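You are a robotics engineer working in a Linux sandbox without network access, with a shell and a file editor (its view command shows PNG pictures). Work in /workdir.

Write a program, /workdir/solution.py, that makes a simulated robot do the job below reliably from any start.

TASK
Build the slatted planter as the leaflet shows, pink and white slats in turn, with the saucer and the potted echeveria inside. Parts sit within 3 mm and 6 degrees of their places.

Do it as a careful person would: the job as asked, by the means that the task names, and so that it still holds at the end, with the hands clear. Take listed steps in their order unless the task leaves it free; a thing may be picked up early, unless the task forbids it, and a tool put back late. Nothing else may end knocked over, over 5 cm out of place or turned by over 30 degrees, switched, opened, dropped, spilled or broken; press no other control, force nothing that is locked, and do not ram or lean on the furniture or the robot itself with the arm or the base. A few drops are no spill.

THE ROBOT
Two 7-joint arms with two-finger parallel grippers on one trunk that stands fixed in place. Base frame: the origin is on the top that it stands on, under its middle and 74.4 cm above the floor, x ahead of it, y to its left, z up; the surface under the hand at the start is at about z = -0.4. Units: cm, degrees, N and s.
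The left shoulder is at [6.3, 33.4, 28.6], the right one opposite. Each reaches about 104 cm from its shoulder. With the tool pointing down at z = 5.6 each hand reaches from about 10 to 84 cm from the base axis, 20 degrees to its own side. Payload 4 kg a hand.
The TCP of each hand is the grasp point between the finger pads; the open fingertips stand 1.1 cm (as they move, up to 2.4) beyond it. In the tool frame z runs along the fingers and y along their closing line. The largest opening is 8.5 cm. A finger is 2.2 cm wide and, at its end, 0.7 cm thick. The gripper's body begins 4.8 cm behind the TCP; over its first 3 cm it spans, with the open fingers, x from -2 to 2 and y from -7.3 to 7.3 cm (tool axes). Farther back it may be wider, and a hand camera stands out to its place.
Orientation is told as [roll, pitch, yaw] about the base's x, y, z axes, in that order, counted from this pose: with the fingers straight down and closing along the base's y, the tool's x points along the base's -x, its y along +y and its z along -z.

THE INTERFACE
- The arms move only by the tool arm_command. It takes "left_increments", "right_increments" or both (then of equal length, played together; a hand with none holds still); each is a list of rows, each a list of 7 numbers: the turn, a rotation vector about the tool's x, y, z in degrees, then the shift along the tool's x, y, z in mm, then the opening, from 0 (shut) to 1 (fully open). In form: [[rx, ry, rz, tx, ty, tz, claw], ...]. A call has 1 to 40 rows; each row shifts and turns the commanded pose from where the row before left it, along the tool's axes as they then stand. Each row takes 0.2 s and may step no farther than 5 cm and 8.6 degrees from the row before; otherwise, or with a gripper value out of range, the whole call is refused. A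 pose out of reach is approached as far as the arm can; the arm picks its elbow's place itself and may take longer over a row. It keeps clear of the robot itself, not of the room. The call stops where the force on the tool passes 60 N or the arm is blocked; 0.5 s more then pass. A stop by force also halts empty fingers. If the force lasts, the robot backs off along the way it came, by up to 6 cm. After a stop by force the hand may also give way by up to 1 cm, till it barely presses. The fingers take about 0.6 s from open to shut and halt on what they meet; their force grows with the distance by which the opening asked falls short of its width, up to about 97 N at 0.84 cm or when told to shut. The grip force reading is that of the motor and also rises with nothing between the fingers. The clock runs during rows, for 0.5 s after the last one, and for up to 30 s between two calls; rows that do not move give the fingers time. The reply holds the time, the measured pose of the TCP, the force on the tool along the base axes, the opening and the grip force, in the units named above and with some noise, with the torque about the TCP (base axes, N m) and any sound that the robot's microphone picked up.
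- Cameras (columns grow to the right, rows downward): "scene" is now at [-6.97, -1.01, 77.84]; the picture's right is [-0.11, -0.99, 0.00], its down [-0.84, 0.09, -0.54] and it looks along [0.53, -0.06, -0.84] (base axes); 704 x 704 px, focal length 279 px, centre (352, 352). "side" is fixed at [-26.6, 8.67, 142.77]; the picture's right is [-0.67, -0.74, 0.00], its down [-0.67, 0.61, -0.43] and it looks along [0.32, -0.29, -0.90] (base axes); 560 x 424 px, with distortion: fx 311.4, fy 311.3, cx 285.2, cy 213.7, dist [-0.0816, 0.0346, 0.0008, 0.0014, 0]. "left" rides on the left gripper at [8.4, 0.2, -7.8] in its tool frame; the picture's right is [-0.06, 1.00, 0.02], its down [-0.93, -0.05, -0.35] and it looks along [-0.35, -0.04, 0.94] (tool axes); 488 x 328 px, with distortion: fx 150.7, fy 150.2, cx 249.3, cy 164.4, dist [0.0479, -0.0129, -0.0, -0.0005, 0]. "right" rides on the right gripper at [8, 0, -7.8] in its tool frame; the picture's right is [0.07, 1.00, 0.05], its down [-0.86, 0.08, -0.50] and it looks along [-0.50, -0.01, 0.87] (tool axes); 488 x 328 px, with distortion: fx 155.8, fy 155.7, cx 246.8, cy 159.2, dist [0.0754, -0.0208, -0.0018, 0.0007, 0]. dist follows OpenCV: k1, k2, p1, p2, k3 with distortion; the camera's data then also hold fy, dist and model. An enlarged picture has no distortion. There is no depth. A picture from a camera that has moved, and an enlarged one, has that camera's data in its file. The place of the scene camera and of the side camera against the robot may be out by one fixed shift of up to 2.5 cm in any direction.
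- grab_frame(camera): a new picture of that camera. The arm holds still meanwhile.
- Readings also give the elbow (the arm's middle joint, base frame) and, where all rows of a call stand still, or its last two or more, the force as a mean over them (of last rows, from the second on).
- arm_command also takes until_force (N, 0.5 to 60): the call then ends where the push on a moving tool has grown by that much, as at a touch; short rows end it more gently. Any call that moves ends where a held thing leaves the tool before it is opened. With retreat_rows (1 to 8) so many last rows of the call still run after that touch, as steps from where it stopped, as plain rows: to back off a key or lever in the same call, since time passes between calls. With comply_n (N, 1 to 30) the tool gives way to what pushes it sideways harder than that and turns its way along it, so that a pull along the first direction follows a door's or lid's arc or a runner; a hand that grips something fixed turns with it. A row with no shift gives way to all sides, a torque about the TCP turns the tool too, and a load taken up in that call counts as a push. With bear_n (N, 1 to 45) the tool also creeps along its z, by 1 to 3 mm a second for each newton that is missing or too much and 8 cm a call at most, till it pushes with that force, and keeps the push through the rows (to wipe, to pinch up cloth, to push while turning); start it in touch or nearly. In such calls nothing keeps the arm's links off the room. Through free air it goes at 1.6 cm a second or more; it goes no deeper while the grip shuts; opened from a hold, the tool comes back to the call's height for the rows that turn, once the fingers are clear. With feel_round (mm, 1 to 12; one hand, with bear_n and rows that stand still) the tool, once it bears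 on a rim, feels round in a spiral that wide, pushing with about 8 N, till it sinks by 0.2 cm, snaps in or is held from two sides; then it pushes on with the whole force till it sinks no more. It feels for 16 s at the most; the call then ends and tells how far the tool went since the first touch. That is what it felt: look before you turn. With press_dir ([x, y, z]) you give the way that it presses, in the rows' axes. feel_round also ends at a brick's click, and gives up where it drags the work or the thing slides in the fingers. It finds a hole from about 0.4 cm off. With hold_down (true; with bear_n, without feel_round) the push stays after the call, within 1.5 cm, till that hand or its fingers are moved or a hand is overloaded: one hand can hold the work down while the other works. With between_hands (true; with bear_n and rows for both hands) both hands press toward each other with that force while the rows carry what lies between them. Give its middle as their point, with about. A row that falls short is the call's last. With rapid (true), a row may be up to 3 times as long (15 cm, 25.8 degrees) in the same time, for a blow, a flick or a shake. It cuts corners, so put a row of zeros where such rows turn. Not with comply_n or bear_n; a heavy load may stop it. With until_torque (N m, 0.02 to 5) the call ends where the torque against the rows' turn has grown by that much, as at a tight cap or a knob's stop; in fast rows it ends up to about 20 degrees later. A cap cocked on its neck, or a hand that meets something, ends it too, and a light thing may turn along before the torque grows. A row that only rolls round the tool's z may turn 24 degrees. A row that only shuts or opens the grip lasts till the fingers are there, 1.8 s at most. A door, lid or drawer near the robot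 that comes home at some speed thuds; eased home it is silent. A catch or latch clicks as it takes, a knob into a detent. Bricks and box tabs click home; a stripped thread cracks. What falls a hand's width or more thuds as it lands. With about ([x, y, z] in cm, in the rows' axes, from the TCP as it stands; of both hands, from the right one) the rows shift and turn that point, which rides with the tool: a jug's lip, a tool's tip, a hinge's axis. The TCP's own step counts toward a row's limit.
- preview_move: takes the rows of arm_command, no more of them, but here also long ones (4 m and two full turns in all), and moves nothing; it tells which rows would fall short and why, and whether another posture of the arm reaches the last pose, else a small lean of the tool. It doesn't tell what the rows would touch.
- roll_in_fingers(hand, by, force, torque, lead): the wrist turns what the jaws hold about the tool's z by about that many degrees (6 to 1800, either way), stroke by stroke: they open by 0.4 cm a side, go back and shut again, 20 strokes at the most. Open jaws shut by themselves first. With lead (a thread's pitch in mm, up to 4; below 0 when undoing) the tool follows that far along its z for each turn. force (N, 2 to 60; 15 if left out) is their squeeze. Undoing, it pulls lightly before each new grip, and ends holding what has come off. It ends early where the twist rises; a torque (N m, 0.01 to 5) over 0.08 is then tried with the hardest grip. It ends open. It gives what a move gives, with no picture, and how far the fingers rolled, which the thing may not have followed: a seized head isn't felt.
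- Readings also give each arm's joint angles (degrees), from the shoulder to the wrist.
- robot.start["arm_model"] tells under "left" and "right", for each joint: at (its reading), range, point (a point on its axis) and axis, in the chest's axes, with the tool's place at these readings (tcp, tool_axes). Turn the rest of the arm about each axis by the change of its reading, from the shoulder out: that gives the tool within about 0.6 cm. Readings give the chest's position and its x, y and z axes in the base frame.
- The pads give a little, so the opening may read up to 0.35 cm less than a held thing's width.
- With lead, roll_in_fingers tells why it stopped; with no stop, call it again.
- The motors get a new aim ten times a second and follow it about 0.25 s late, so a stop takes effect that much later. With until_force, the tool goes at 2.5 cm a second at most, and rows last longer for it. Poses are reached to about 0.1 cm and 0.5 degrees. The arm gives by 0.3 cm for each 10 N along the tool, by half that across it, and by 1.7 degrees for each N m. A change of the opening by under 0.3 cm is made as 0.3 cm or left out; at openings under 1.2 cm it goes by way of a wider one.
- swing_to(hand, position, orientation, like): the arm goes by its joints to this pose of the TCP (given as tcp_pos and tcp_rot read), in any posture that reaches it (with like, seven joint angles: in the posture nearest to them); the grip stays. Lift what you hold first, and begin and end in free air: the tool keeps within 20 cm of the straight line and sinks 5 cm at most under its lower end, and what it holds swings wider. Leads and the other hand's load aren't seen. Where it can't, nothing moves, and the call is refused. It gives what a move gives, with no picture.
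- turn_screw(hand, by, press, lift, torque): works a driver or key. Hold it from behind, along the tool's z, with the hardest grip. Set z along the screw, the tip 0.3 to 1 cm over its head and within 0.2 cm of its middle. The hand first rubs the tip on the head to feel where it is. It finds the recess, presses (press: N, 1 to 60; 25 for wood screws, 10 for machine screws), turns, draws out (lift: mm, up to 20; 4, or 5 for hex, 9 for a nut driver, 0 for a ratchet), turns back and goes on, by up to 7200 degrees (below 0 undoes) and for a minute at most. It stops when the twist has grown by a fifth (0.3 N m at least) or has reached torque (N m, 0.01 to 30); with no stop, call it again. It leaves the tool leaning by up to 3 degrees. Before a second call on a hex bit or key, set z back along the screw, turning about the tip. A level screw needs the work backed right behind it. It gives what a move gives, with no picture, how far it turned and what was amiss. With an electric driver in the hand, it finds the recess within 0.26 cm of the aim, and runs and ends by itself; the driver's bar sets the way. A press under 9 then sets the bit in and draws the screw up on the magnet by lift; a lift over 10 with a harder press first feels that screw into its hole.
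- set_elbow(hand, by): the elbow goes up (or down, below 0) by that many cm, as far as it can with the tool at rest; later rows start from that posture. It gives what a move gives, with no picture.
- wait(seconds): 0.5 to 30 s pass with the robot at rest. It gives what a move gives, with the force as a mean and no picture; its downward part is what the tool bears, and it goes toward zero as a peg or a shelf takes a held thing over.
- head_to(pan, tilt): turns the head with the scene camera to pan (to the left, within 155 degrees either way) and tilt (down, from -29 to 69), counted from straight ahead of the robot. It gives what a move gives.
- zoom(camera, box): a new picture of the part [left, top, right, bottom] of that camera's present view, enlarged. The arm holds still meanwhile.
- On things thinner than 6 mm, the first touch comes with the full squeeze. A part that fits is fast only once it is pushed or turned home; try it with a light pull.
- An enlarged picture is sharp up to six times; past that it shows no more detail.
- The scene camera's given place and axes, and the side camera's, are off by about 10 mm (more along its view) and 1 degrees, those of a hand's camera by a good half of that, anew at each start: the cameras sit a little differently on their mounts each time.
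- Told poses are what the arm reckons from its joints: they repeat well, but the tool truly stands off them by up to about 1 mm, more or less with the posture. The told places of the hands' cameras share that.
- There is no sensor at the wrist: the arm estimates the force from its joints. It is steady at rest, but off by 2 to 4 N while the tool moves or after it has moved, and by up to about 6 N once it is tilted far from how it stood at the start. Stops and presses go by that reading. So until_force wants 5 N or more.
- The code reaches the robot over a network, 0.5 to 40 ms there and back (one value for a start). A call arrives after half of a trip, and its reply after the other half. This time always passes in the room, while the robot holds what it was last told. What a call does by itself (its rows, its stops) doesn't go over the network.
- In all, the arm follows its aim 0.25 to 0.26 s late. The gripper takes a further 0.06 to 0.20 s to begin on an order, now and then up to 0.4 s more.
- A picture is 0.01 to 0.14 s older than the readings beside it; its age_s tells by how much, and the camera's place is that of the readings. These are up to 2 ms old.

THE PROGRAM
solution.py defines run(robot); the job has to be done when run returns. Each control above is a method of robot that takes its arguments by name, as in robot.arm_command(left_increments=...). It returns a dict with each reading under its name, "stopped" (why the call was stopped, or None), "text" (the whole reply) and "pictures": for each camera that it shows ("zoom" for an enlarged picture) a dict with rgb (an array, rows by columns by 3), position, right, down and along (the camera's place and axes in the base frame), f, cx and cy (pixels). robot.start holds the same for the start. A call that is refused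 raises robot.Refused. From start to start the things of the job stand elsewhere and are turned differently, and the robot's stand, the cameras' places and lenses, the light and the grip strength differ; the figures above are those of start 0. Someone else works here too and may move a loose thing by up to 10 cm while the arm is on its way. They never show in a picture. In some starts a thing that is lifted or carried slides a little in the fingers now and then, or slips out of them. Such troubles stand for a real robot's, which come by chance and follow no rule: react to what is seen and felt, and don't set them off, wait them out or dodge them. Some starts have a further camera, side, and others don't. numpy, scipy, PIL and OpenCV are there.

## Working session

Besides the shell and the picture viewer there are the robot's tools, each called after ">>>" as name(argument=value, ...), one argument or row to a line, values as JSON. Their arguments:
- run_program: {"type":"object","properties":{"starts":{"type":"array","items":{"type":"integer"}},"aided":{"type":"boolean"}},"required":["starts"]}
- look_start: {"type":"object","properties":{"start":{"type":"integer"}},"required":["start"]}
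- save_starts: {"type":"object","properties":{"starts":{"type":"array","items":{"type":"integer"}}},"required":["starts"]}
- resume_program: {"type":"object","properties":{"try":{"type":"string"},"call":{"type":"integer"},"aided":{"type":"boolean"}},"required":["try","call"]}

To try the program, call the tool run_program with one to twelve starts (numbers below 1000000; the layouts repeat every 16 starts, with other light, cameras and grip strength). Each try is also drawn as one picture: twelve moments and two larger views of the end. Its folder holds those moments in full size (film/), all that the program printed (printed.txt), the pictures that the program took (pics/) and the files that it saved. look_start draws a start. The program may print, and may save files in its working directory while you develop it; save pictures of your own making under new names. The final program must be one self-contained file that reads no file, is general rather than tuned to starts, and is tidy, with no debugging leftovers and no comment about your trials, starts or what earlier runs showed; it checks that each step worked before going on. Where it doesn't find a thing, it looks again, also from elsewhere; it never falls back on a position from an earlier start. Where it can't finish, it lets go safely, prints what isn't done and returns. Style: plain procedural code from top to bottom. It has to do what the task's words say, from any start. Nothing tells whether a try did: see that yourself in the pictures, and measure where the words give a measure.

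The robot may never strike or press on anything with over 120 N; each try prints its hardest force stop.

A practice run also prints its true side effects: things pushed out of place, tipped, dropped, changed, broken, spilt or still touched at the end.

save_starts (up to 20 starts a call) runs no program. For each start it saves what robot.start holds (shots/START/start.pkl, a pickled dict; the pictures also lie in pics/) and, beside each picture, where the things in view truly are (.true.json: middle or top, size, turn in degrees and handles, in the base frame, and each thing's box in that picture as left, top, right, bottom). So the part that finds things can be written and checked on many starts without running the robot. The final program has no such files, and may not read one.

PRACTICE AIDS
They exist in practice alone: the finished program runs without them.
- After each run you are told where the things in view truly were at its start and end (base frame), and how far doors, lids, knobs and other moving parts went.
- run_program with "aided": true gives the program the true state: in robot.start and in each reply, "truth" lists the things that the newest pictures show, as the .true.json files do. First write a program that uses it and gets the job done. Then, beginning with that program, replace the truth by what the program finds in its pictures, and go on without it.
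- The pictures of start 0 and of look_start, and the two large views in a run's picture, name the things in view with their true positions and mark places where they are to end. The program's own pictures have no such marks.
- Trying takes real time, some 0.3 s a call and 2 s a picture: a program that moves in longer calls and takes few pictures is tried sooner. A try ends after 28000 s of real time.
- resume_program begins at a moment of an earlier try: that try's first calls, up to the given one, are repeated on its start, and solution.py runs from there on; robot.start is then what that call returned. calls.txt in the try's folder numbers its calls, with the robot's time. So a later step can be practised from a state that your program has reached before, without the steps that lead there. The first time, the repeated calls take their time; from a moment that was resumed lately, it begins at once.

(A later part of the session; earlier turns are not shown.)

>>> run_program(
  starts=[423,424,425,426,427,428,429,430,431,432,433,434],
)

```text
start 423: the program ran to its end; ended at 515 s after 398 calls; force stops 0; side effects: none; picture: runs/025_start423/film.png
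truly, at the start (base frame, cm): pink slat middle [21.4, 23.1, 4.4], turned 100.0 degrees; white slat middle [22.8, 14.9, 4.4], turned 100.0 degrees; pink slat middle [22.1, 19.0, 4.4], turned 100.0 degrees; white slat middle [23.5, 10.8, 4.4], turned 100.0 degrees; pink slat middle [30.1, -28.4, 4.4], turned -80.0 degrees; white slat middle [28.0, -16.1, 4.4], turned -80.0 degrees; pink slat middle [29.4, -24.3, 4.4], turned 100.0 degrees; white slat middle [28.7, -20.2, 4.4], turned 100.0 degrees; top ring middle [34.7, 18.3, 1.8], turned -101.0 degrees; drip saucer middle [47.1, -3.6, 1.5], turned -68.0 degrees; potted echeveria middle [41.9, -28.8, 5.8], turned -48.0 degrees; planter leaflet middle [61.5, 3.4, 12.8], turned -80.0 degrees; planter project board middle [34.6, -1.1, 0.7], turned -80.0 degrees; planter base middle [30.6, -1.8, 1.3], turned -80.0 degrees; window handle middle [75.4, 10.5, 63.2], turned to 0.0 degrees (shut 0.0, open 90.0)
truly, at the end (base frame, cm): pink slat middle [34.6, -1.1, 4.7], turned 99.0 degrees; white slat middle [33.0, 1.5, 4.7], turned 144.0 degrees; pink slat middle [30.0, 2.2, 4.7], turned -170.0 degrees; white slat middle [28.3, -5.1, 4.7], turned 145.0 degrees; pink slat middle [31.3, -5.8, 4.7], turned -170.0 degrees; white slat middle [27.3, 0.6, 4.7], turned -125.0 degrees; pink slat middle [26.6, -2.5, 4.7], turned 99.0 degrees; white slat middle [34.0, -4.2, 4.7], turned 54.0 degrees; top ring middle [30.7, -1.8, 7.7], turned -125.0 degrees; drip saucer middle [30.6, -1.8, 2.2], turned -73.0 degrees; potted echeveria middle [30.8, -1.9, 6.9], turned 7.0 degrees; cactus middle [38.8, 58.7, 7.6], turned 117.0 degrees; yellow t-shirt middle [17.8, 52.4, 3.0], its own corners (two of the hem, then the upper outer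 ends) [[12.3, 49.0, -0.4], [16.4, 54.5, -0.4], [28.4, 53.1, -0.4], [20.8, 49.0, -0.4]], the middle of its top edge [19.7, 50.5, 7.2], 17% lying open
truly, parts that move: window handle turns from 0 (shut) to 90 (open) degrees: 0 at the start, 0 to 0 on the way, 0 at the end
The planter is built.

start 424: the program ran to its end; ended at 528 s after 413 calls; force stops 0; side effects: none; picture: runs/025_start424/film.png
truly, at the start (base frame, cm): pink slat middle [23.7, 16.9, 4.4], turned 91.0 degrees; white slat middle [24.6, -22.8, 4.4], turned 91.0 degrees; pink slat middle [23.5, 25.3, 4.4], turned -89.0 degrees; white slat middle [24.5, -18.6, 4.4], turned 91.0 degrees; pink slat middle [24.4, -14.4, 4.4], turned 91.0 degrees; white slat middle [23.6, 21.1, 4.4], turned -89.0 degrees; pink slat middle [23.8, 12.8, 4.4], turned 91.0 degrees; white slat middle [24.7, -26.9, 4.4], turned 91.0 degrees; top ring middle [38.2, 19.2, 1.9], turned -115.0 degrees; drip saucer middle [31.5, -12.4, 1.6], turned -108.0 degrees; potted echeveria middle [33.4, -21.4, 5.8], turned -122.0 degrees; planter leaflet middle [60.2, -2.6, 12.8], turned -89.0 degrees; planter project board middle [33.0, -0.6, 0.8], turned -89.0 degrees; planter base middle [29.1, -0.7, 1.4], turned -89.0 degrees; cactus middle [61.9, 33.3, 7.6], turned 1.0 degrees; yellow t-shirt middle [24.2, 54.8, 3.1], its own corners (two of the hem, then the upper outer ends) [[18.3, 52.2, -0.3], [23.2, 57.0, -0.3], [34.8, 54.0, -0.3], [26.7, 50.9, -0.3]], the middle of its top edge [25.8, 52.7, 7.2], 17% lying open
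truly, at the end (base frame, cm): pink slat middle [33.2, -0.5, 4.7], turned 92.0 degrees; white slat middle [31.9, 2.4, 4.7], turned 136.0 degrees; pink slat middle [29.2, -4.6, 4.7], turned -179.0 degrees; white slat middle [32.1, -3.4, 4.7], turned 46.0 degrees; pink slat middle [25.1, -0.7, 4.7], turned 92.0 degrees; white slat middle [26.2, 2.2, 4.7], turned -134.0 degrees; pink slat middle [29.0, 3.5, 4.7], turned -179.0 degrees; white slat middle [26.3, -3.5, 4.7], turned -44.0 degrees; top ring middle [29.1, -0.6, 7.8], turned -134.0 degrees; drip saucer middle [29.1, -0.4, 2.3], turned -107.0 degrees; potted echeveria middle [29.0, -0.5, 6.9], turned -106.0 degrees; yellow t-shirt middle [24.2, 54.8, 3.1], its own corners (two of the hem, then the upper outer ends) [[18.3, 52.2, -0.3], [23.2, 57.0, -0.3], [34.8, 54.0, -0.3], [26.7, 50.9, -0.3]], the middle of its top edge [25.8, 52.7, 7.2], 17% lying open; brush pot middle [52.6, 55.3, 4.3], turned 147.0 degrees; cactus middle [7.6, 56.5, 7.6], turned -1.0 degrees
The planter is built.

start 425: the program ran to its end; ended at 503 s after 399 calls; force stops 0; side effects: none; picture: runs/025_start425/film.png
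truly, at the start (base frame, cm): pink slat middle [20.9, 24.0, 4.4], turned 101.0 degrees; white slat middle [22.3, 16.3, 4.4], turned 101.0 degrees; pink slat middle [21.6, 20.1, 4.4], turned 101.0 degrees; white slat middle [28.5, -16.6, 4.4], turned 101.0 degrees; pink slat middle [27.8, -12.8, 4.4], turned 101.0 degrees; white slat middle [23.0, 12.4, 4.4], turned -79.0 degrees; pink slat middle [29.2, -20.5, 4.4], turned -79.0 degrees; white slat middle [29.9, -24.3, 4.4], turned 101.0 degrees; top ring middle [35.3, 19.9, 2.0], turned -58.0 degrees; drip saucer middle [42.4, -0.8, 1.7], turned 169.0 degrees; potted echeveria middle [48.3, -23.0, 5.7], turned -116.0 degrees; planter leaflet middle [60.1, 6.6, 13.1], turned -80.0 degrees; planter project board middle [33.7, 1.4, 0.9], turned -79.0 degrees; planter base middle [30.0, 0.7, 1.5], turned -79.0 degrees; cactus middle [70.8, -26.0, 7.8], turned -131.0 degrees; brush pot middle [48.9, 56.0, 4.5], turned -176.0 degrees
truly, at the end (base frame, cm): pink slat middle [29.3, 4.6, 4.7], turned 11.0 degrees; white slat middle [27.9, -2.3, 4.7], turned 145.0 degrees; pink slat middle [26.3, 0.2, 4.7], turned 100.0 degrees; white slat middle [26.9, 3.0, 4.7], turned 56.0 degrees; pink slat middle [30.7, -2.9, 4.7], turned 10.0 degrees; white slat middle [32.2, 4.0, 4.7], turned -35.0 degrees; pink slat middle [33.8, 1.5, 4.7], turned -80.0 degrees; white slat middle [33.2, -1.4, 4.7], turned 55.0 degrees; top ring middle [30.0, 0.9, 7.5], turned -80.0 degrees; drip saucer middle [30.1, 0.7, 2.3], turned 165.0 degrees; potted echeveria middle [30.0, 0.7, 6.7], turned -76.0 degrees; yellow t-shirt middle [16.0, 54.6, 3.3], its own corners (two of the hem, then the upper outer ends) [[10.5, 51.1, -0.1], [14.6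, 56.7, -0.1], [26.6, 55.5, -0.1], [19.1, 51.2, -0.1]], the middle of its top edge [17.9, 52.8, 7.5], 17% lying open; brush pot middle [48.9, 56.0, 4.5], turned -176.0 degrees
truly, parts that move: window handle turns from 0 (shut) to 90 (open) degrees: 0 at the start, 0 to 0 on the way, 0 at the end
The planter is built.

start 426: the program ran to its end; ended at 534 s after 417 calls; force stops 0; side effects: none; picture: runs/025_start426/film.png
truly, at the start (base frame, cm): pink slat middle [21.2, -17.2, 3.7], turned 77.0 degrees; white slat middle [23.8, -5.7, 3.7], turned -103.0 degrees; pink slat middle [29.5, 19.3, 3.7], turned 79.0 degrees; white slat middle [31.2, 26.9, 3.7], turned -103.0 degrees; pink slat middle [30.4, 23.1, 3.7], turned -103.0 degrees; white slat middle [22.1, -13.3, 3.7], turned 77.0 degrees; pink slat middle [22.9, -9.5, 3.7], turned 77.0 degrees; white slat middle [32.1, 30.7, 3.7], turned 77.0 degrees; top ring middle [44.9, 21.8, 1.3], turned 98.0 degrees; drip saucer middle [46.4, -1.4, 1.0], turned 135.0 degrees; potted echeveria middle [32.0, -25.1, 5.0], turned -51.0 degrees; planter leaflet middle [63.4, 7.9, 12.4], turned -102.0 degrees; planter project board middle [34.9, 4.9, 0.2], turned -103.0 degrees; planter base middle [31.2, 5.7, 0.8], turned -103.0 degrees; cactus middle [74.6, 43.1, 7.2], turned 127.0 degrees
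truly, at the end (base frame, cm): pink slat middle [27.4, 6.7, 4.0], turned 76.0 degrees; white slat middle [29.1, 9.1, 4.0], turned 31.0 degrees; pink slat middle [32.0, 9.5, 4.0], turned 166.0 degrees; white slat middle [27.8, 3.8, 4.0], turned -58.0 degrees; pink slat middle [30.2, 2.1, 4.0], turned -14.0 degrees; white slat middle [33.1, 2.5, 4.0], turned 32.0 degrees; pink slat middle [34.8, 4.9, 4.0], turned 76.0 degrees; white slat middle [34.4, 7.8, 4.0], turned -59.0 degrees; top ring middle [31.1, 5.8, 6.8], turned 76.0 degrees; drip saucer middle [31.1, 5.7, 1.6], turned 150.0 degrees; potted echeveria middle [31.0, 5.8, 6.0], turned -5.0 degrees; yellow t-shirt middle [39.8, 60.8, 2.6], its own corners (two of the hem, then the upper outer ends) [[33.4, 59.8, -0.8], [39.4, 63.2, -0.8], [49.9, 57.4, -0.7], [41.3, 56.5, -0.8]], the middle of its top edge [40.9, 58.4, 6.8], 17% lying open
The planter is built.

start 427: the program ran to its end; ended at 499 s after 397 calls; force stops 0; side effects: none; picture: runs/025_start427/film.png
truly, at the start (base frame, cm): pink slat middle [21.2, -21.9, 4.3], turned -96.0 degrees; white slat middle [25.9, 23.3, 4.3], turned 84.0 degrees; pink slat middle [25.5, 19.3, 4.3], turned 84.0 degrees; white slat middle [22.4, -10.1, 4.3], turned 84.0 degrees; pink slat middle [25.1, 15.4, 4.3], turned 84.0 degrees; white slat middle [22.0, -14.1, 4.3], turned 84.0 degrees; pink slat middle [21.6, -18.0, 4.3], turned 84.0 degrees; white slat middle [26.3, 27.2, 4.3], turned 83.0 degrees; top ring middle [37.4, 20.5, 1.9], turned -73.0 degrees; drip saucer middle [38.0, 0.2, 1.6], turned -70.0 degrees; potted echeveria middle [37.2, -24.6, 5.6], turned 180.0 degrees; planter leaflet middle [58.1, -7.1, 13.0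], turned -97.0 degrees; planter project board middle [32.2, 1.8, 0.8], turned -96.0 degrees; planter base middle [28.4, 2.1, 1.4], turned -96.0 degrees
truly, at the end (base frame, cm): pink slat middle [27.9, -1.7, 4.6], turned 173.0 degrees; white slat middle [31.3, 4.5, 4.6], turned 129.0 degrees; pink slat middle [32.2, 1.7, 4.6], turned 83.0 degrees; white slat middle [25.3, -0.3, 4.6], turned 129.0 degrees; pink slat middle [28.8, 5.9, 4.6], turned 173.0 degrees; white slat middle [30.7, -0.9, 4.6], turned 39.0 degrees; pink slat middle [24.5, 2.5, 4.6], turned 83.0 degrees; white slat middle [26.0, 5.1, 4.6], turned -142.0 degrees; top ring middle [28.3, 2.1, 7.5], turned -97.0 degrees; drip saucer middle [28.2, 2.0, 2.3], turned -16.0 degrees; potted echeveria middle [28.4, 2.2, 6.7], turned -141.0 degrees; yellow t-shirt middle [30.4, 57.9, 3.2], its own corners (two of the hem, then the upper outer ends) [[24.2, 56.0, -0.1], [29.7, 60.2, -0.1], [40.9, 55.7, -0.1], [32.4, 53.7, -0.2]], the middle of its top edge [31.8, 55.5, 7.4], 17% lying open; cactus middle [10.2, 55.4, 7.8], turned 132.0 degrees; clear tub middle [54.0, 56.9, 6.3], turned -39.0 degrees
The planter is built.

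start 428: the program ran to its end; ended at 684 s after 553 calls; force stops 0; side effects: none; picture: runs/025_start428/film.png
truly, at the start (base frame, cm): pink slat middle [28.1, 21.1, 4.7], turned 83.0 degrees; white slat middle [23.5, -13.6, 4.7], turned -97.0 degrees; pink slat middle [28.6, 25.2, 4.7], turned 83.0 degrees; white slat middle [27.6, 17.0, 4.7], turned 83.0 degrees; pink slat middle [24.1, -9.5, 4.7], turned 83.0 degrees; white slat middle [23.0, -17.7, 4.7], turned 83.0 degrees; pink slat middle [29.2, 29.2, 4.7], turned -97.0 degrees; white slat middle [22.5, -21.7, 4.7], turned 83.0 degrees; top ring middle [41.4, 21.4, 2.2], turned 83.0 degrees; drip saucer middle [45.6, -9.0, 1.8], turned -98.0 degrees; potted echeveria middle [37.0, -24.7, 6.0], turned 101.0 degrees; planter leaflet middle [60.9, -2.6, 13.1], turned -98.0 degrees; cactus middle [58.1, 57.0, 7.9], turned -67.0 degrees; yellow t-shirt middle [34.3, 58.7, 3.4], its own corners (two of the hem, then the upper outer ends) [[28.0, 57.1, 0.0], [33.6, 61.1, 0.0], [44.6, 56.3, 0.0], [36.2, 54.5, 0.0]], the middle of its top edge [35.5, 56.4, 7.5], 17% lying open; planter project board middle [34.5, 2.6, 1.0], turned -97.0 degrees; planter base middle [30.7, 3.1, 1.6], turned -97.0 degrees
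truly, at the end (base frame, cm): pink slat middle [31.2, 7.0, 5.0], turned 172.0 degrees; white slat middle [33.0, -0.2, 5.0], turned -143.0 degrees; pink slat middle [34.6, 2.4, 5.0], turned 82.0 degrees; white slat middle [27.5, 0.6, 5.0], turned 128.0 degrees; pink slat middle [26.7, 3.6, 5.0], turned 82.0 degrees; white slat middle [33.8, 5.4, 5.0], turned 127.0 degrees; pink slat middle [30.1, -1.0, 5.0], turned -9.0 degrees; white slat middle [28.2, 6.2, 5.0], turned 37.0 degrees; top ring middle [30.7, 3.0, 7.9], turned 37.0 degrees; drip saucer middle [30.7, 3.1, 2.5], turned -91.0 degrees; potted echeveria middle [30.5, 2.9, 7.1], turned 135.0 degrees; yellow t-shirt middle [34.3, 58.7, 3.4], its own corners (two of the hem, then the upper outer ends) [[28.0, 57.1, 0.0], [33.6, 61.1, 0.0], [44.6, 56.3, 0.0], [36.2, 54.5, 0.0]], the middle of its top edge [35.5, 56.4, 7.5], 17% lying open; clear tub middle [12.0, 63.6, 6.4], turned 111.0 degrees; cactus middle [58.1, 57.0, 7.9], turned -67.0 degrees
The white slat slipped out of the fingers.
The planter is built.

start 429: the program ran to its end; ended at 503 s after 398 calls; force stops 0; side effects: none; picture: runs/025_start429/film.png
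truly, at the start (base frame, cm): pink slat middle [24.6, -11.2, 4.0], turned -99.0 degrees; white slat middle [29.2, 19.4, 4.0], turned 81.0 degrees; pink slat middle [29.8, 23.4, 4.0], turned 81.0 degrees; white slat middle [30.5, 27.5, 4.0], turned 81.0 degrees; pink slat middle [28.6, 15.3, 4.0], turned -99.0 degrees; white slat middle [24.0, -15.2, 4.0], turned 81.0 degrees; pink slat middle [23.4, -19.3, 4.0], turned 81.0 degrees; white slat middle [22.7, -23.3, 4.0], turned 81.0 degrees; top ring middle [43.1, 21.2, 1.5], turned 35.0 degrees; drip saucer middle [40.7, -3.0, 1.2], turned -163.0 degrees; potted echeveria middle [32.8, -23.6, 5.4], turned 118.0 degrees; planter leaflet middle [61.6, -2.6, 12.5], turned -99.0 degrees; planter project board middle [35.3, 0.8, 0.4], turned -99.0 degrees; planter base middle [31.4, 1.3, 1.0], turned -99.0 degrees; yellow t-shirt middle [36.2, 56.9, 2.7], its own corners (two of the hem, then the upper outer ends) [[29.9, 55.3, -0.7], [35.5, 59.3, -0.7], [46.5, 54.2, -0.6], [38.0, 52.6, -0.7]], the middle of its top edge [37.4, 54.5, 6.9], 17% lying open
truly, at the end (base frame, cm): pink slat middle [30.9, -2.8, 4.3], turned 172.0 degrees; white slat middle [28.3, -1.2, 4.3], turned 127.0 degrees; pink slat middle [35.5, 0.7, 4.3], turned 81.0 degrees; white slat middle [34.7, 3.6, 4.3], turned 127.0 degrees; pink slat middle [32.0, 5.2, 4.3], turned -8.0 degrees; white slat middle [33.9, -2.0, 4.3], turned 37.0 degrees; pink slat middle [27.5, 1.8, 4.3], turned 82.0 degrees; white slat middle [29.0, 4.4, 4.3], turned 36.0 degrees; top ring middle [31.5, 1.2, 7.3], turned -7.0 degrees; drip saucer middle [31.5, 1.1, 1.9], turned -96.0 degrees; potted echeveria middle [31.5, 1.3, 6.4], turned 156.0 degrees; yellow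 t-shirt middle [36.2, 56.9, 2.7], its own corners (two of the hem, then the upper outer ends) [[29.9, 55.3, -0.7], [35.5, 59.3, -0.7], [46.5, 54.2, -0.6], [38.0, 52.6, -0.7]], the middle of its top edge [37.4, 54.5, 6.9], 17% lying open
The planter is built.

start 430: the program ran to its end; ended at 497 s after 394 calls; force stops 0; side effects: none; picture: runs/025_start430/film.png
truly, at the start (base frame, cm): pink slat middle [26.2, -19.5, 4.7], turned 83.0 degrees; white slat middle [31.0, 19.7, 4.7], turned 83.0 degrees; pink slat middle [31.5, 23.8, 4.7], turned 83.0 degrees; white slat middle [30.5, 15.6, 4.7], turned 83.0 degrees; pink slat middle [25.7, -23.6, 4.7], turned -97.0 degrees; white slat middle [32.0, 27.9, 4.7], turned 83.0 degrees; pink slat middle [26.7, -15.3, 4.7], turned 83.0 degrees; white slat middle [27.2, -11.2, 4.7], turned -97.0 degrees; top ring middle [44.4, 20.1, 2.2], turned 57.0 degrees; drip saucer middle [45.9, 2.6, 1.8], turned -127.0 degrees; potted echeveria middle [43.4, -28.3, 6.1], turned 137.0 degrees; planter base middle [33.7, 1.6, 1.6], turned -97.0 degrees; planter project board middle [37.7, 1.1, 1.0], turned -97.0 degrees; planter leaflet middle [64.6, -0.6, 13.1], turned -97.0 degrees
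truly, at the end (base frame, cm): pink slat middle [33.3, -2.4, 5.0], turned -8.0 degrees; white slat middle [37.1, 4.0, 5.0], turned 127.0 degrees; pink slat middle [34.4, 5.6, 5.0], turned 173.0 degrees; white slat middle [31.4, 4.8, 5.0], turned -143.0 degrees; pink slat middle [29.9, 2.1, 5.0], turned -98.0 degrees; white slat middle [30.6, -0.9, 5.0], turned 127.0 degrees; pink slat middle [37.8, 1.0, 5.0], turned 82.0 degrees; white slat middle [36.3, -1.6, 5.0], turned -143.0 degrees; top ring middle [33.8, 1.6, 8.0], turned 37.0 degrees; drip saucer middle [33.8, 1.6, 2.5], turned -119.0 degrees; potted echeveria middle [33.9, 1.6, 7.1], turned 174.0 degrees; yellow t-shirt middle [36.9, 57.2, 3.3], its own corners (two of the hem, then the upper outer ends) [[30.6, 55.5, 0.0], [36.2, 59.6, 0.0], [47.2, 54.9, 0.0], [38.8, 53.1, -0.1]], the middle of its top edge [38.1, 54.9, 7.5], 17% lying open; brush pot middle [64.5, 50.7, 4.6], turned -20.0 degrees
The planter is built.

start 431: the program ran to its end; ended at 503 s after 399 calls; force stops 0; side effects: none; picture: runs/025_start431/film.png
truly, at the start (base frame, cm): pink slat middle [31.0, -22.8, 4.4], turned 98.0 degrees; white slat middle [24.3, 22.8, 4.4], turned -82.0 degrees; pink slat middle [24.9, 18.8, 4.4], turned 98.0 degrees; white slat middle [29.8, -14.9, 4.4], turned 98.0 degrees; pink slat middle [26.1, 10.9, 4.4], turned 98.0 degrees; white slat middle [25.5, 14.8, 4.4], turned -82.0 degrees; pink slat middle [30.4, -18.9, 4.4], turned 98.0 degrees; white slat middle [31.6, -26.8, 4.4], turned 98.0 degrees; top ring middle [36.3, 18.8, 2.0], turned -62.0 degrees; drip saucer middle [45.9, 3.7, 1.7], turned 18.0 degrees; potted echeveria middle [47.7, -21.8, 5.8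], turned 56.0 degrees; planter base middle [32.7, -1.3, 1.5], turned -82.0 degrees; planter project board middle [36.4, -0.8, 0.9], turned -82.0 degrees; planter leaflet middle [63.4, 3.1, 13.0], turned -82.0 degrees
truly, at the end (base frame, cm): pink slat middle [36.6, -0.9, 4.7], turned 98.0 degrees; white slat middle [30.4, -4.5, 4.7], turned -37.0 degrees; pink slat middle [28.8, -1.9, 4.7], turned 98.0 degrees; white slat middle [35.8, -3.8, 4.7], turned 53.0 degrees; pink slat middle [32.2, 2.5, 4.7], turned -172.0 degrees; white slat middle [35.1, 1.7, 4.7], turned -37.0 degrees; pink slat middle [33.3, -5.2, 4.7], turned 8.0 degrees; white slat middle [29.6, 1.0, 4.7], turned 53.0 degrees; top ring middle [32.7, -1.4, 7.6], turned -82.0 degrees; drip saucer middle [32.8, -1.4, 2.4], turned 11.0 degrees; potted echeveria middle [32.7, -1.4, 6.8], turned 94.0 degrees; yellow t-shirt middle [20.9, 53.2, 3.3], its own corners (two of the hem, then the upper outer ends) [[15.4, 49.9, -0.1], [19.7, 55.3, -0.1], [31.6, 53.6, -0.1], [23.9, 49.6, -0.1]], the middle of its top edge [22.8, 51.2, 7.5], 17% lying open; clear tub middle [46.9, 59.4, 6.3], turned -69.0 degrees; cactus middle [1.9, 50.1, 7.8], turned -174.0 degrees; cactus middle [60.9, 45.3, 7.8], turned 130.0 degrees
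The planter is built.

start 432: the program ran to its end; ended at 532 s after 422 calls; force stops 0; side effects: none; picture: runs/025_start432/film.png
truly, at the start (base frame, cm): pink slat middle [26.5, 15.9, 4.3], turned 88.0 degrees; white slat middle [25.4, -14.2, 4.3], turned 88.0 degrees; pink slat middle [26.9, 28.0, 4.3], turned 88.0 degrees; white slat middle [26.8, 24.0, 4.3], turned 88.0 degrees; pink slat middle [25.1, -22.3, 4.3], turned 88.0 degrees; white slat middle [25.3, -18.2, 4.3], turned 88.0 degrees; pink slat middle [26.7, 20.0, 4.3], turned 88.0 degrees; white slat middle [25.6, -10.2, 4.3], turned 88.0 degrees; top ring middle [39.6, 21.5, 1.9], turned -119.0 degrees; drip saucer middle [34.9, -14.4, 1.6], turned 69.0 degrees; potted echeveria middle [32.6, -27.4, 5.7], turned 143.0 degrees; planter leaflet middle [61.6, 3.0, 12.9], turned -91.0 degrees; planter project board middle [34.6, 2.5, 0.8], turned -92.0 degrees; planter base middle [30.8, 2.7, 1.4], turned -92.0 degrees
truly, at the end (base frame, cm): pink slat middle [30.8, 6.7, 4.6], turned 178.0 degrees; white slat middle [33.5, -0.1, 4.6], turned 44.0 degrees; pink slat middle [34.7, 2.7, 4.6], turned 89.0 degrees; white slat middle [33.6, 5.4, 4.6], turned 133.0 degrees; pink slat middle [26.8, 2.9, 4.6], turned 89.0 degrees; white slat middle [28.1, 5.6, 4.6], turned 44.0 degrees; pink slat middle [30.6, -1.2, 4.6], turned 179.0 degrees; white slat middle [27.9, 0.1, 4.6], turned 133.0 degrees; top ring middle [30.8, 2.8, 7.5], turned -136.0 degrees; drip saucer middle [30.7, 2.8, 2.2], turned 79.0 degrees; potted echeveria middle [30.7, 2.8, 6.7], turned -174.0 degrees; yellow t-shirt middle [29.1, 58.4, 3.1], its own corners (two of the hem, then the upper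 outer ends) [[23.0, 56.2, -0.2], [28.2, 60.7, -0.2], [39.6, 56.9, -0.2], [31.4, 54.4, -0.3]], the middle of its top edge [30.6, 56.2, 7.3], 17% lying open
The planter is built.

start 433: the program ran to its end; ended at 514 s after 395 calls; force stops 0; side effects: none; picture: runs/025_start433/film.png
truly, at the start (base frame, cm): pink slat middle [23.4, 18.5, 4.5], turned -78.0 degrees; white slat middle [24.3, 14.4, 4.5], turned -79.0 degrees; pink slat middle [25.2, 10.4, 4.5], turned 103.0 degrees; white slat middle [26.1, 6.3, 4.5], turned 103.0 degrees; pink slat middle [32.0, -20.1, 4.5], turned 103.0 degrees; white slat middle [33.8, -28.2, 4.5], turned 103.0 degrees; pink slat middle [32.9, -24.1, 4.5], turned 103.0 degrees; white slat middle [34.7, -32.2, 4.5], turned -77.0 degrees; top ring middle [39.5, 15.5, 2.0], turned -93.0 degrees; drip saucer middle [50.2, -13.5, 1.6], turned 117.0 degrees; potted echeveria middle [53.8, -27.1, 5.9], turned 96.0 degrees; planter leaflet middle [64.4, 1.0, 12.9], turned -77.0 degrees; planter project board middle [37.8, -4.9, 0.8], turned -77.0 degrees; planter base middle [33.9, -5.8, 1.4], turned -77.0 degrees; brush pot middle [48.3, 54.0, 4.4], turned -54.0 degrees
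truly, at the end (base frame, cm): pink slat middle [37.9, -5.0, 4.8], turned -77.0 degrees; white slat middle [36.1, -2.5, 4.8], turned -32.0 degrees; pink slat middle [33.0, -2.0, 4.8], turned 13.0 degrees; white slat middle [31.8, -9.3, 4.8], turned -32.0 degrees; pink slat middle [30.0, -6.8, 4.8], turned 103.0 degrees; white slat middle [37.4, -8.1, 4.8], turned -122.0 degrees; pink slat middle [34.9, -9.8, 4.8], turned 13.0 degrees; white slat middle [30.5, -3.8, 4.8], turned 57.0 degrees; top ring middle [33.9, -5.9, 7.8], turned -122.0 degrees; drip saucer middle [34.0, -5.9, 2.3], turned 100.0 degrees; potted echeveria middle [34.1, -5.9, 7.0], turned 140.0 degrees; yellow t-shirt middle [18.3, 47.7, 3.2], its own corners (two of the hem, then the upper outer ends) [[12.9, 44.0, -0.2], [16.8, 49.7, -0.2], [28.8, 49.0, -0.2], [21.5, 44.4, -0.2]], the middle of its top edge [20.3, 45.9, 7.3], 17% lying open; cactus middle [14.4, -54.8, 7.7], turned -95.0 degrees; brush pot middle [48.3, 54.0, 4.4], turned -54.0 degrees
The planter is built.

start 434: the program ran to its end; ended at 538 s after 412 calls; force stops 0; side effects: none; picture: runs/025_start434/film.png
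truly, at the start (base frame, cm): pink slat middle [23.8, 20.7, 4.3], turned -86.0 degrees; white slat middle [22.9, 32.4, 4.3], turned 94.0 degrees; pink slat middle [23.2, 28.5, 4.3], turned 94.0 degrees; white slat middle [26.0, -8.6, 4.3], turned -86.0 degrees; pink slat middle [25.7, -4.7, 4.3], turned 94.0 degrees; white slat middle [26.3, -12.5, 4.3], turned 94.0 degrees; pink slat middle [23.5, 24.6, 4.3], turned 94.0 degrees; white slat middle [26.6, -16.4, 4.3], turned 94.0 degrees; top ring middle [35.3, 28.7, 1.9], turned -71.0 degrees; drip saucer middle [44.2, 12.0, 1.6], turned 30.0 degrees; potted echeveria middle [36.9, -19.4, 5.6], turned 82.0 degrees; brush pot middle [41.4, 65.6, 4.5], turned -17.0 degrees; planter base middle [29.4, 8.4, 1.4], turned -86.0 degrees; planter project board middle [33.1, 8.7, 0.9], turned -86.0 degrees; planter leaflet middle [60.0, 9.3, 13.0], turned -87.0 degrees; yellow t-shirt middle [21.3, 63.6, 3.2], its own corners (two of the hem, then the upper outer ends) [[15.5, 60.6, -0.1], [20.2, 65.7, -0.1], [32.0, 63.3, -0.1], [24.0, 59.8, -0.2]], the middle of its top edge [23.1, 61.5, 7.4], 17% lying open
truly, at the end (base frame, cm): pink slat middle [29.1, 12.1, 4.6], turned 4.0 degrees; white slat middle [32.3, 5.8, 4.6], turned 50.0 degrees; pink slat middle [25.6, 8.0, 4.6], turned 95.0 degrees; white slat middle [31.9, 11.2, 4.6], turned -41.0 degrees; pink slat middle [29.7, 4.5, 4.6], turned 4.0 degrees; white slat middle [26.9, 5.4, 4.6], turned 140.0 degrees; pink slat middle [33.2, 8.6, 4.6], turned 94.0 degrees; white slat middle [26.5, 10.8, 4.6], turned 49.0 degrees; top ring middle [29.4, 8.3, 7.4], turned -86.0 degrees; drip saucer middle [29.3, 8.2, 2.3], turned 35.0 degrees; potted echeveria middle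 [29.4, 8.3, 6.6], turned 117.0 degrees; yellow t-shirt middle [21.3, 63.6, 3.2], its own corners (two of the hem, then the upper outer ends) [[15.5, 60.6, -0.1], [20.2, 65.7, -0.1], [32.0, 63.3, -0.1], [24.0, 59.8, -0.2]], the middle of its top edge [23.1, 61.5, 7.4], 17% lying open; brush pot middle [41.4, 65.6, 4.5], turned -17.0 degrees; clear tub middle [-2.1, 58.9, 6.3], turned -49.0 degrees
The planter is built.
```

```bash
cd /workdir/dev && python sd.py 025 2>&1 | tail -30; cat mk.sh; ls /workdir; wc -l p*.py
```

```text
start423 
start424 
start425 
start426 v17 saucer/blue Csc v34
start427 
start428 v84 slat/white cDschcjjjjjjjac v133
start429 
start430 
start431 
start432 v17 saucer/blue Csc v37
start433 
start434 v57 slat/white !!!c v69
132 of 132
#!/bin/bash
# mk.sh [extra dev files]: builds solution.py
cd /workdir/dev; cat p1.py p2.py p3.py p4.py "$@" > ../solution.py; python -c "exec(open('/workdir/solution.py').read())" && wc -l ../solution.py
dev
pics
runs
shots
solution.py
start0
tr.py
  289 p1.py
  211 p2.py
  409 p3.py
  589 p4.py
 1498 total
```

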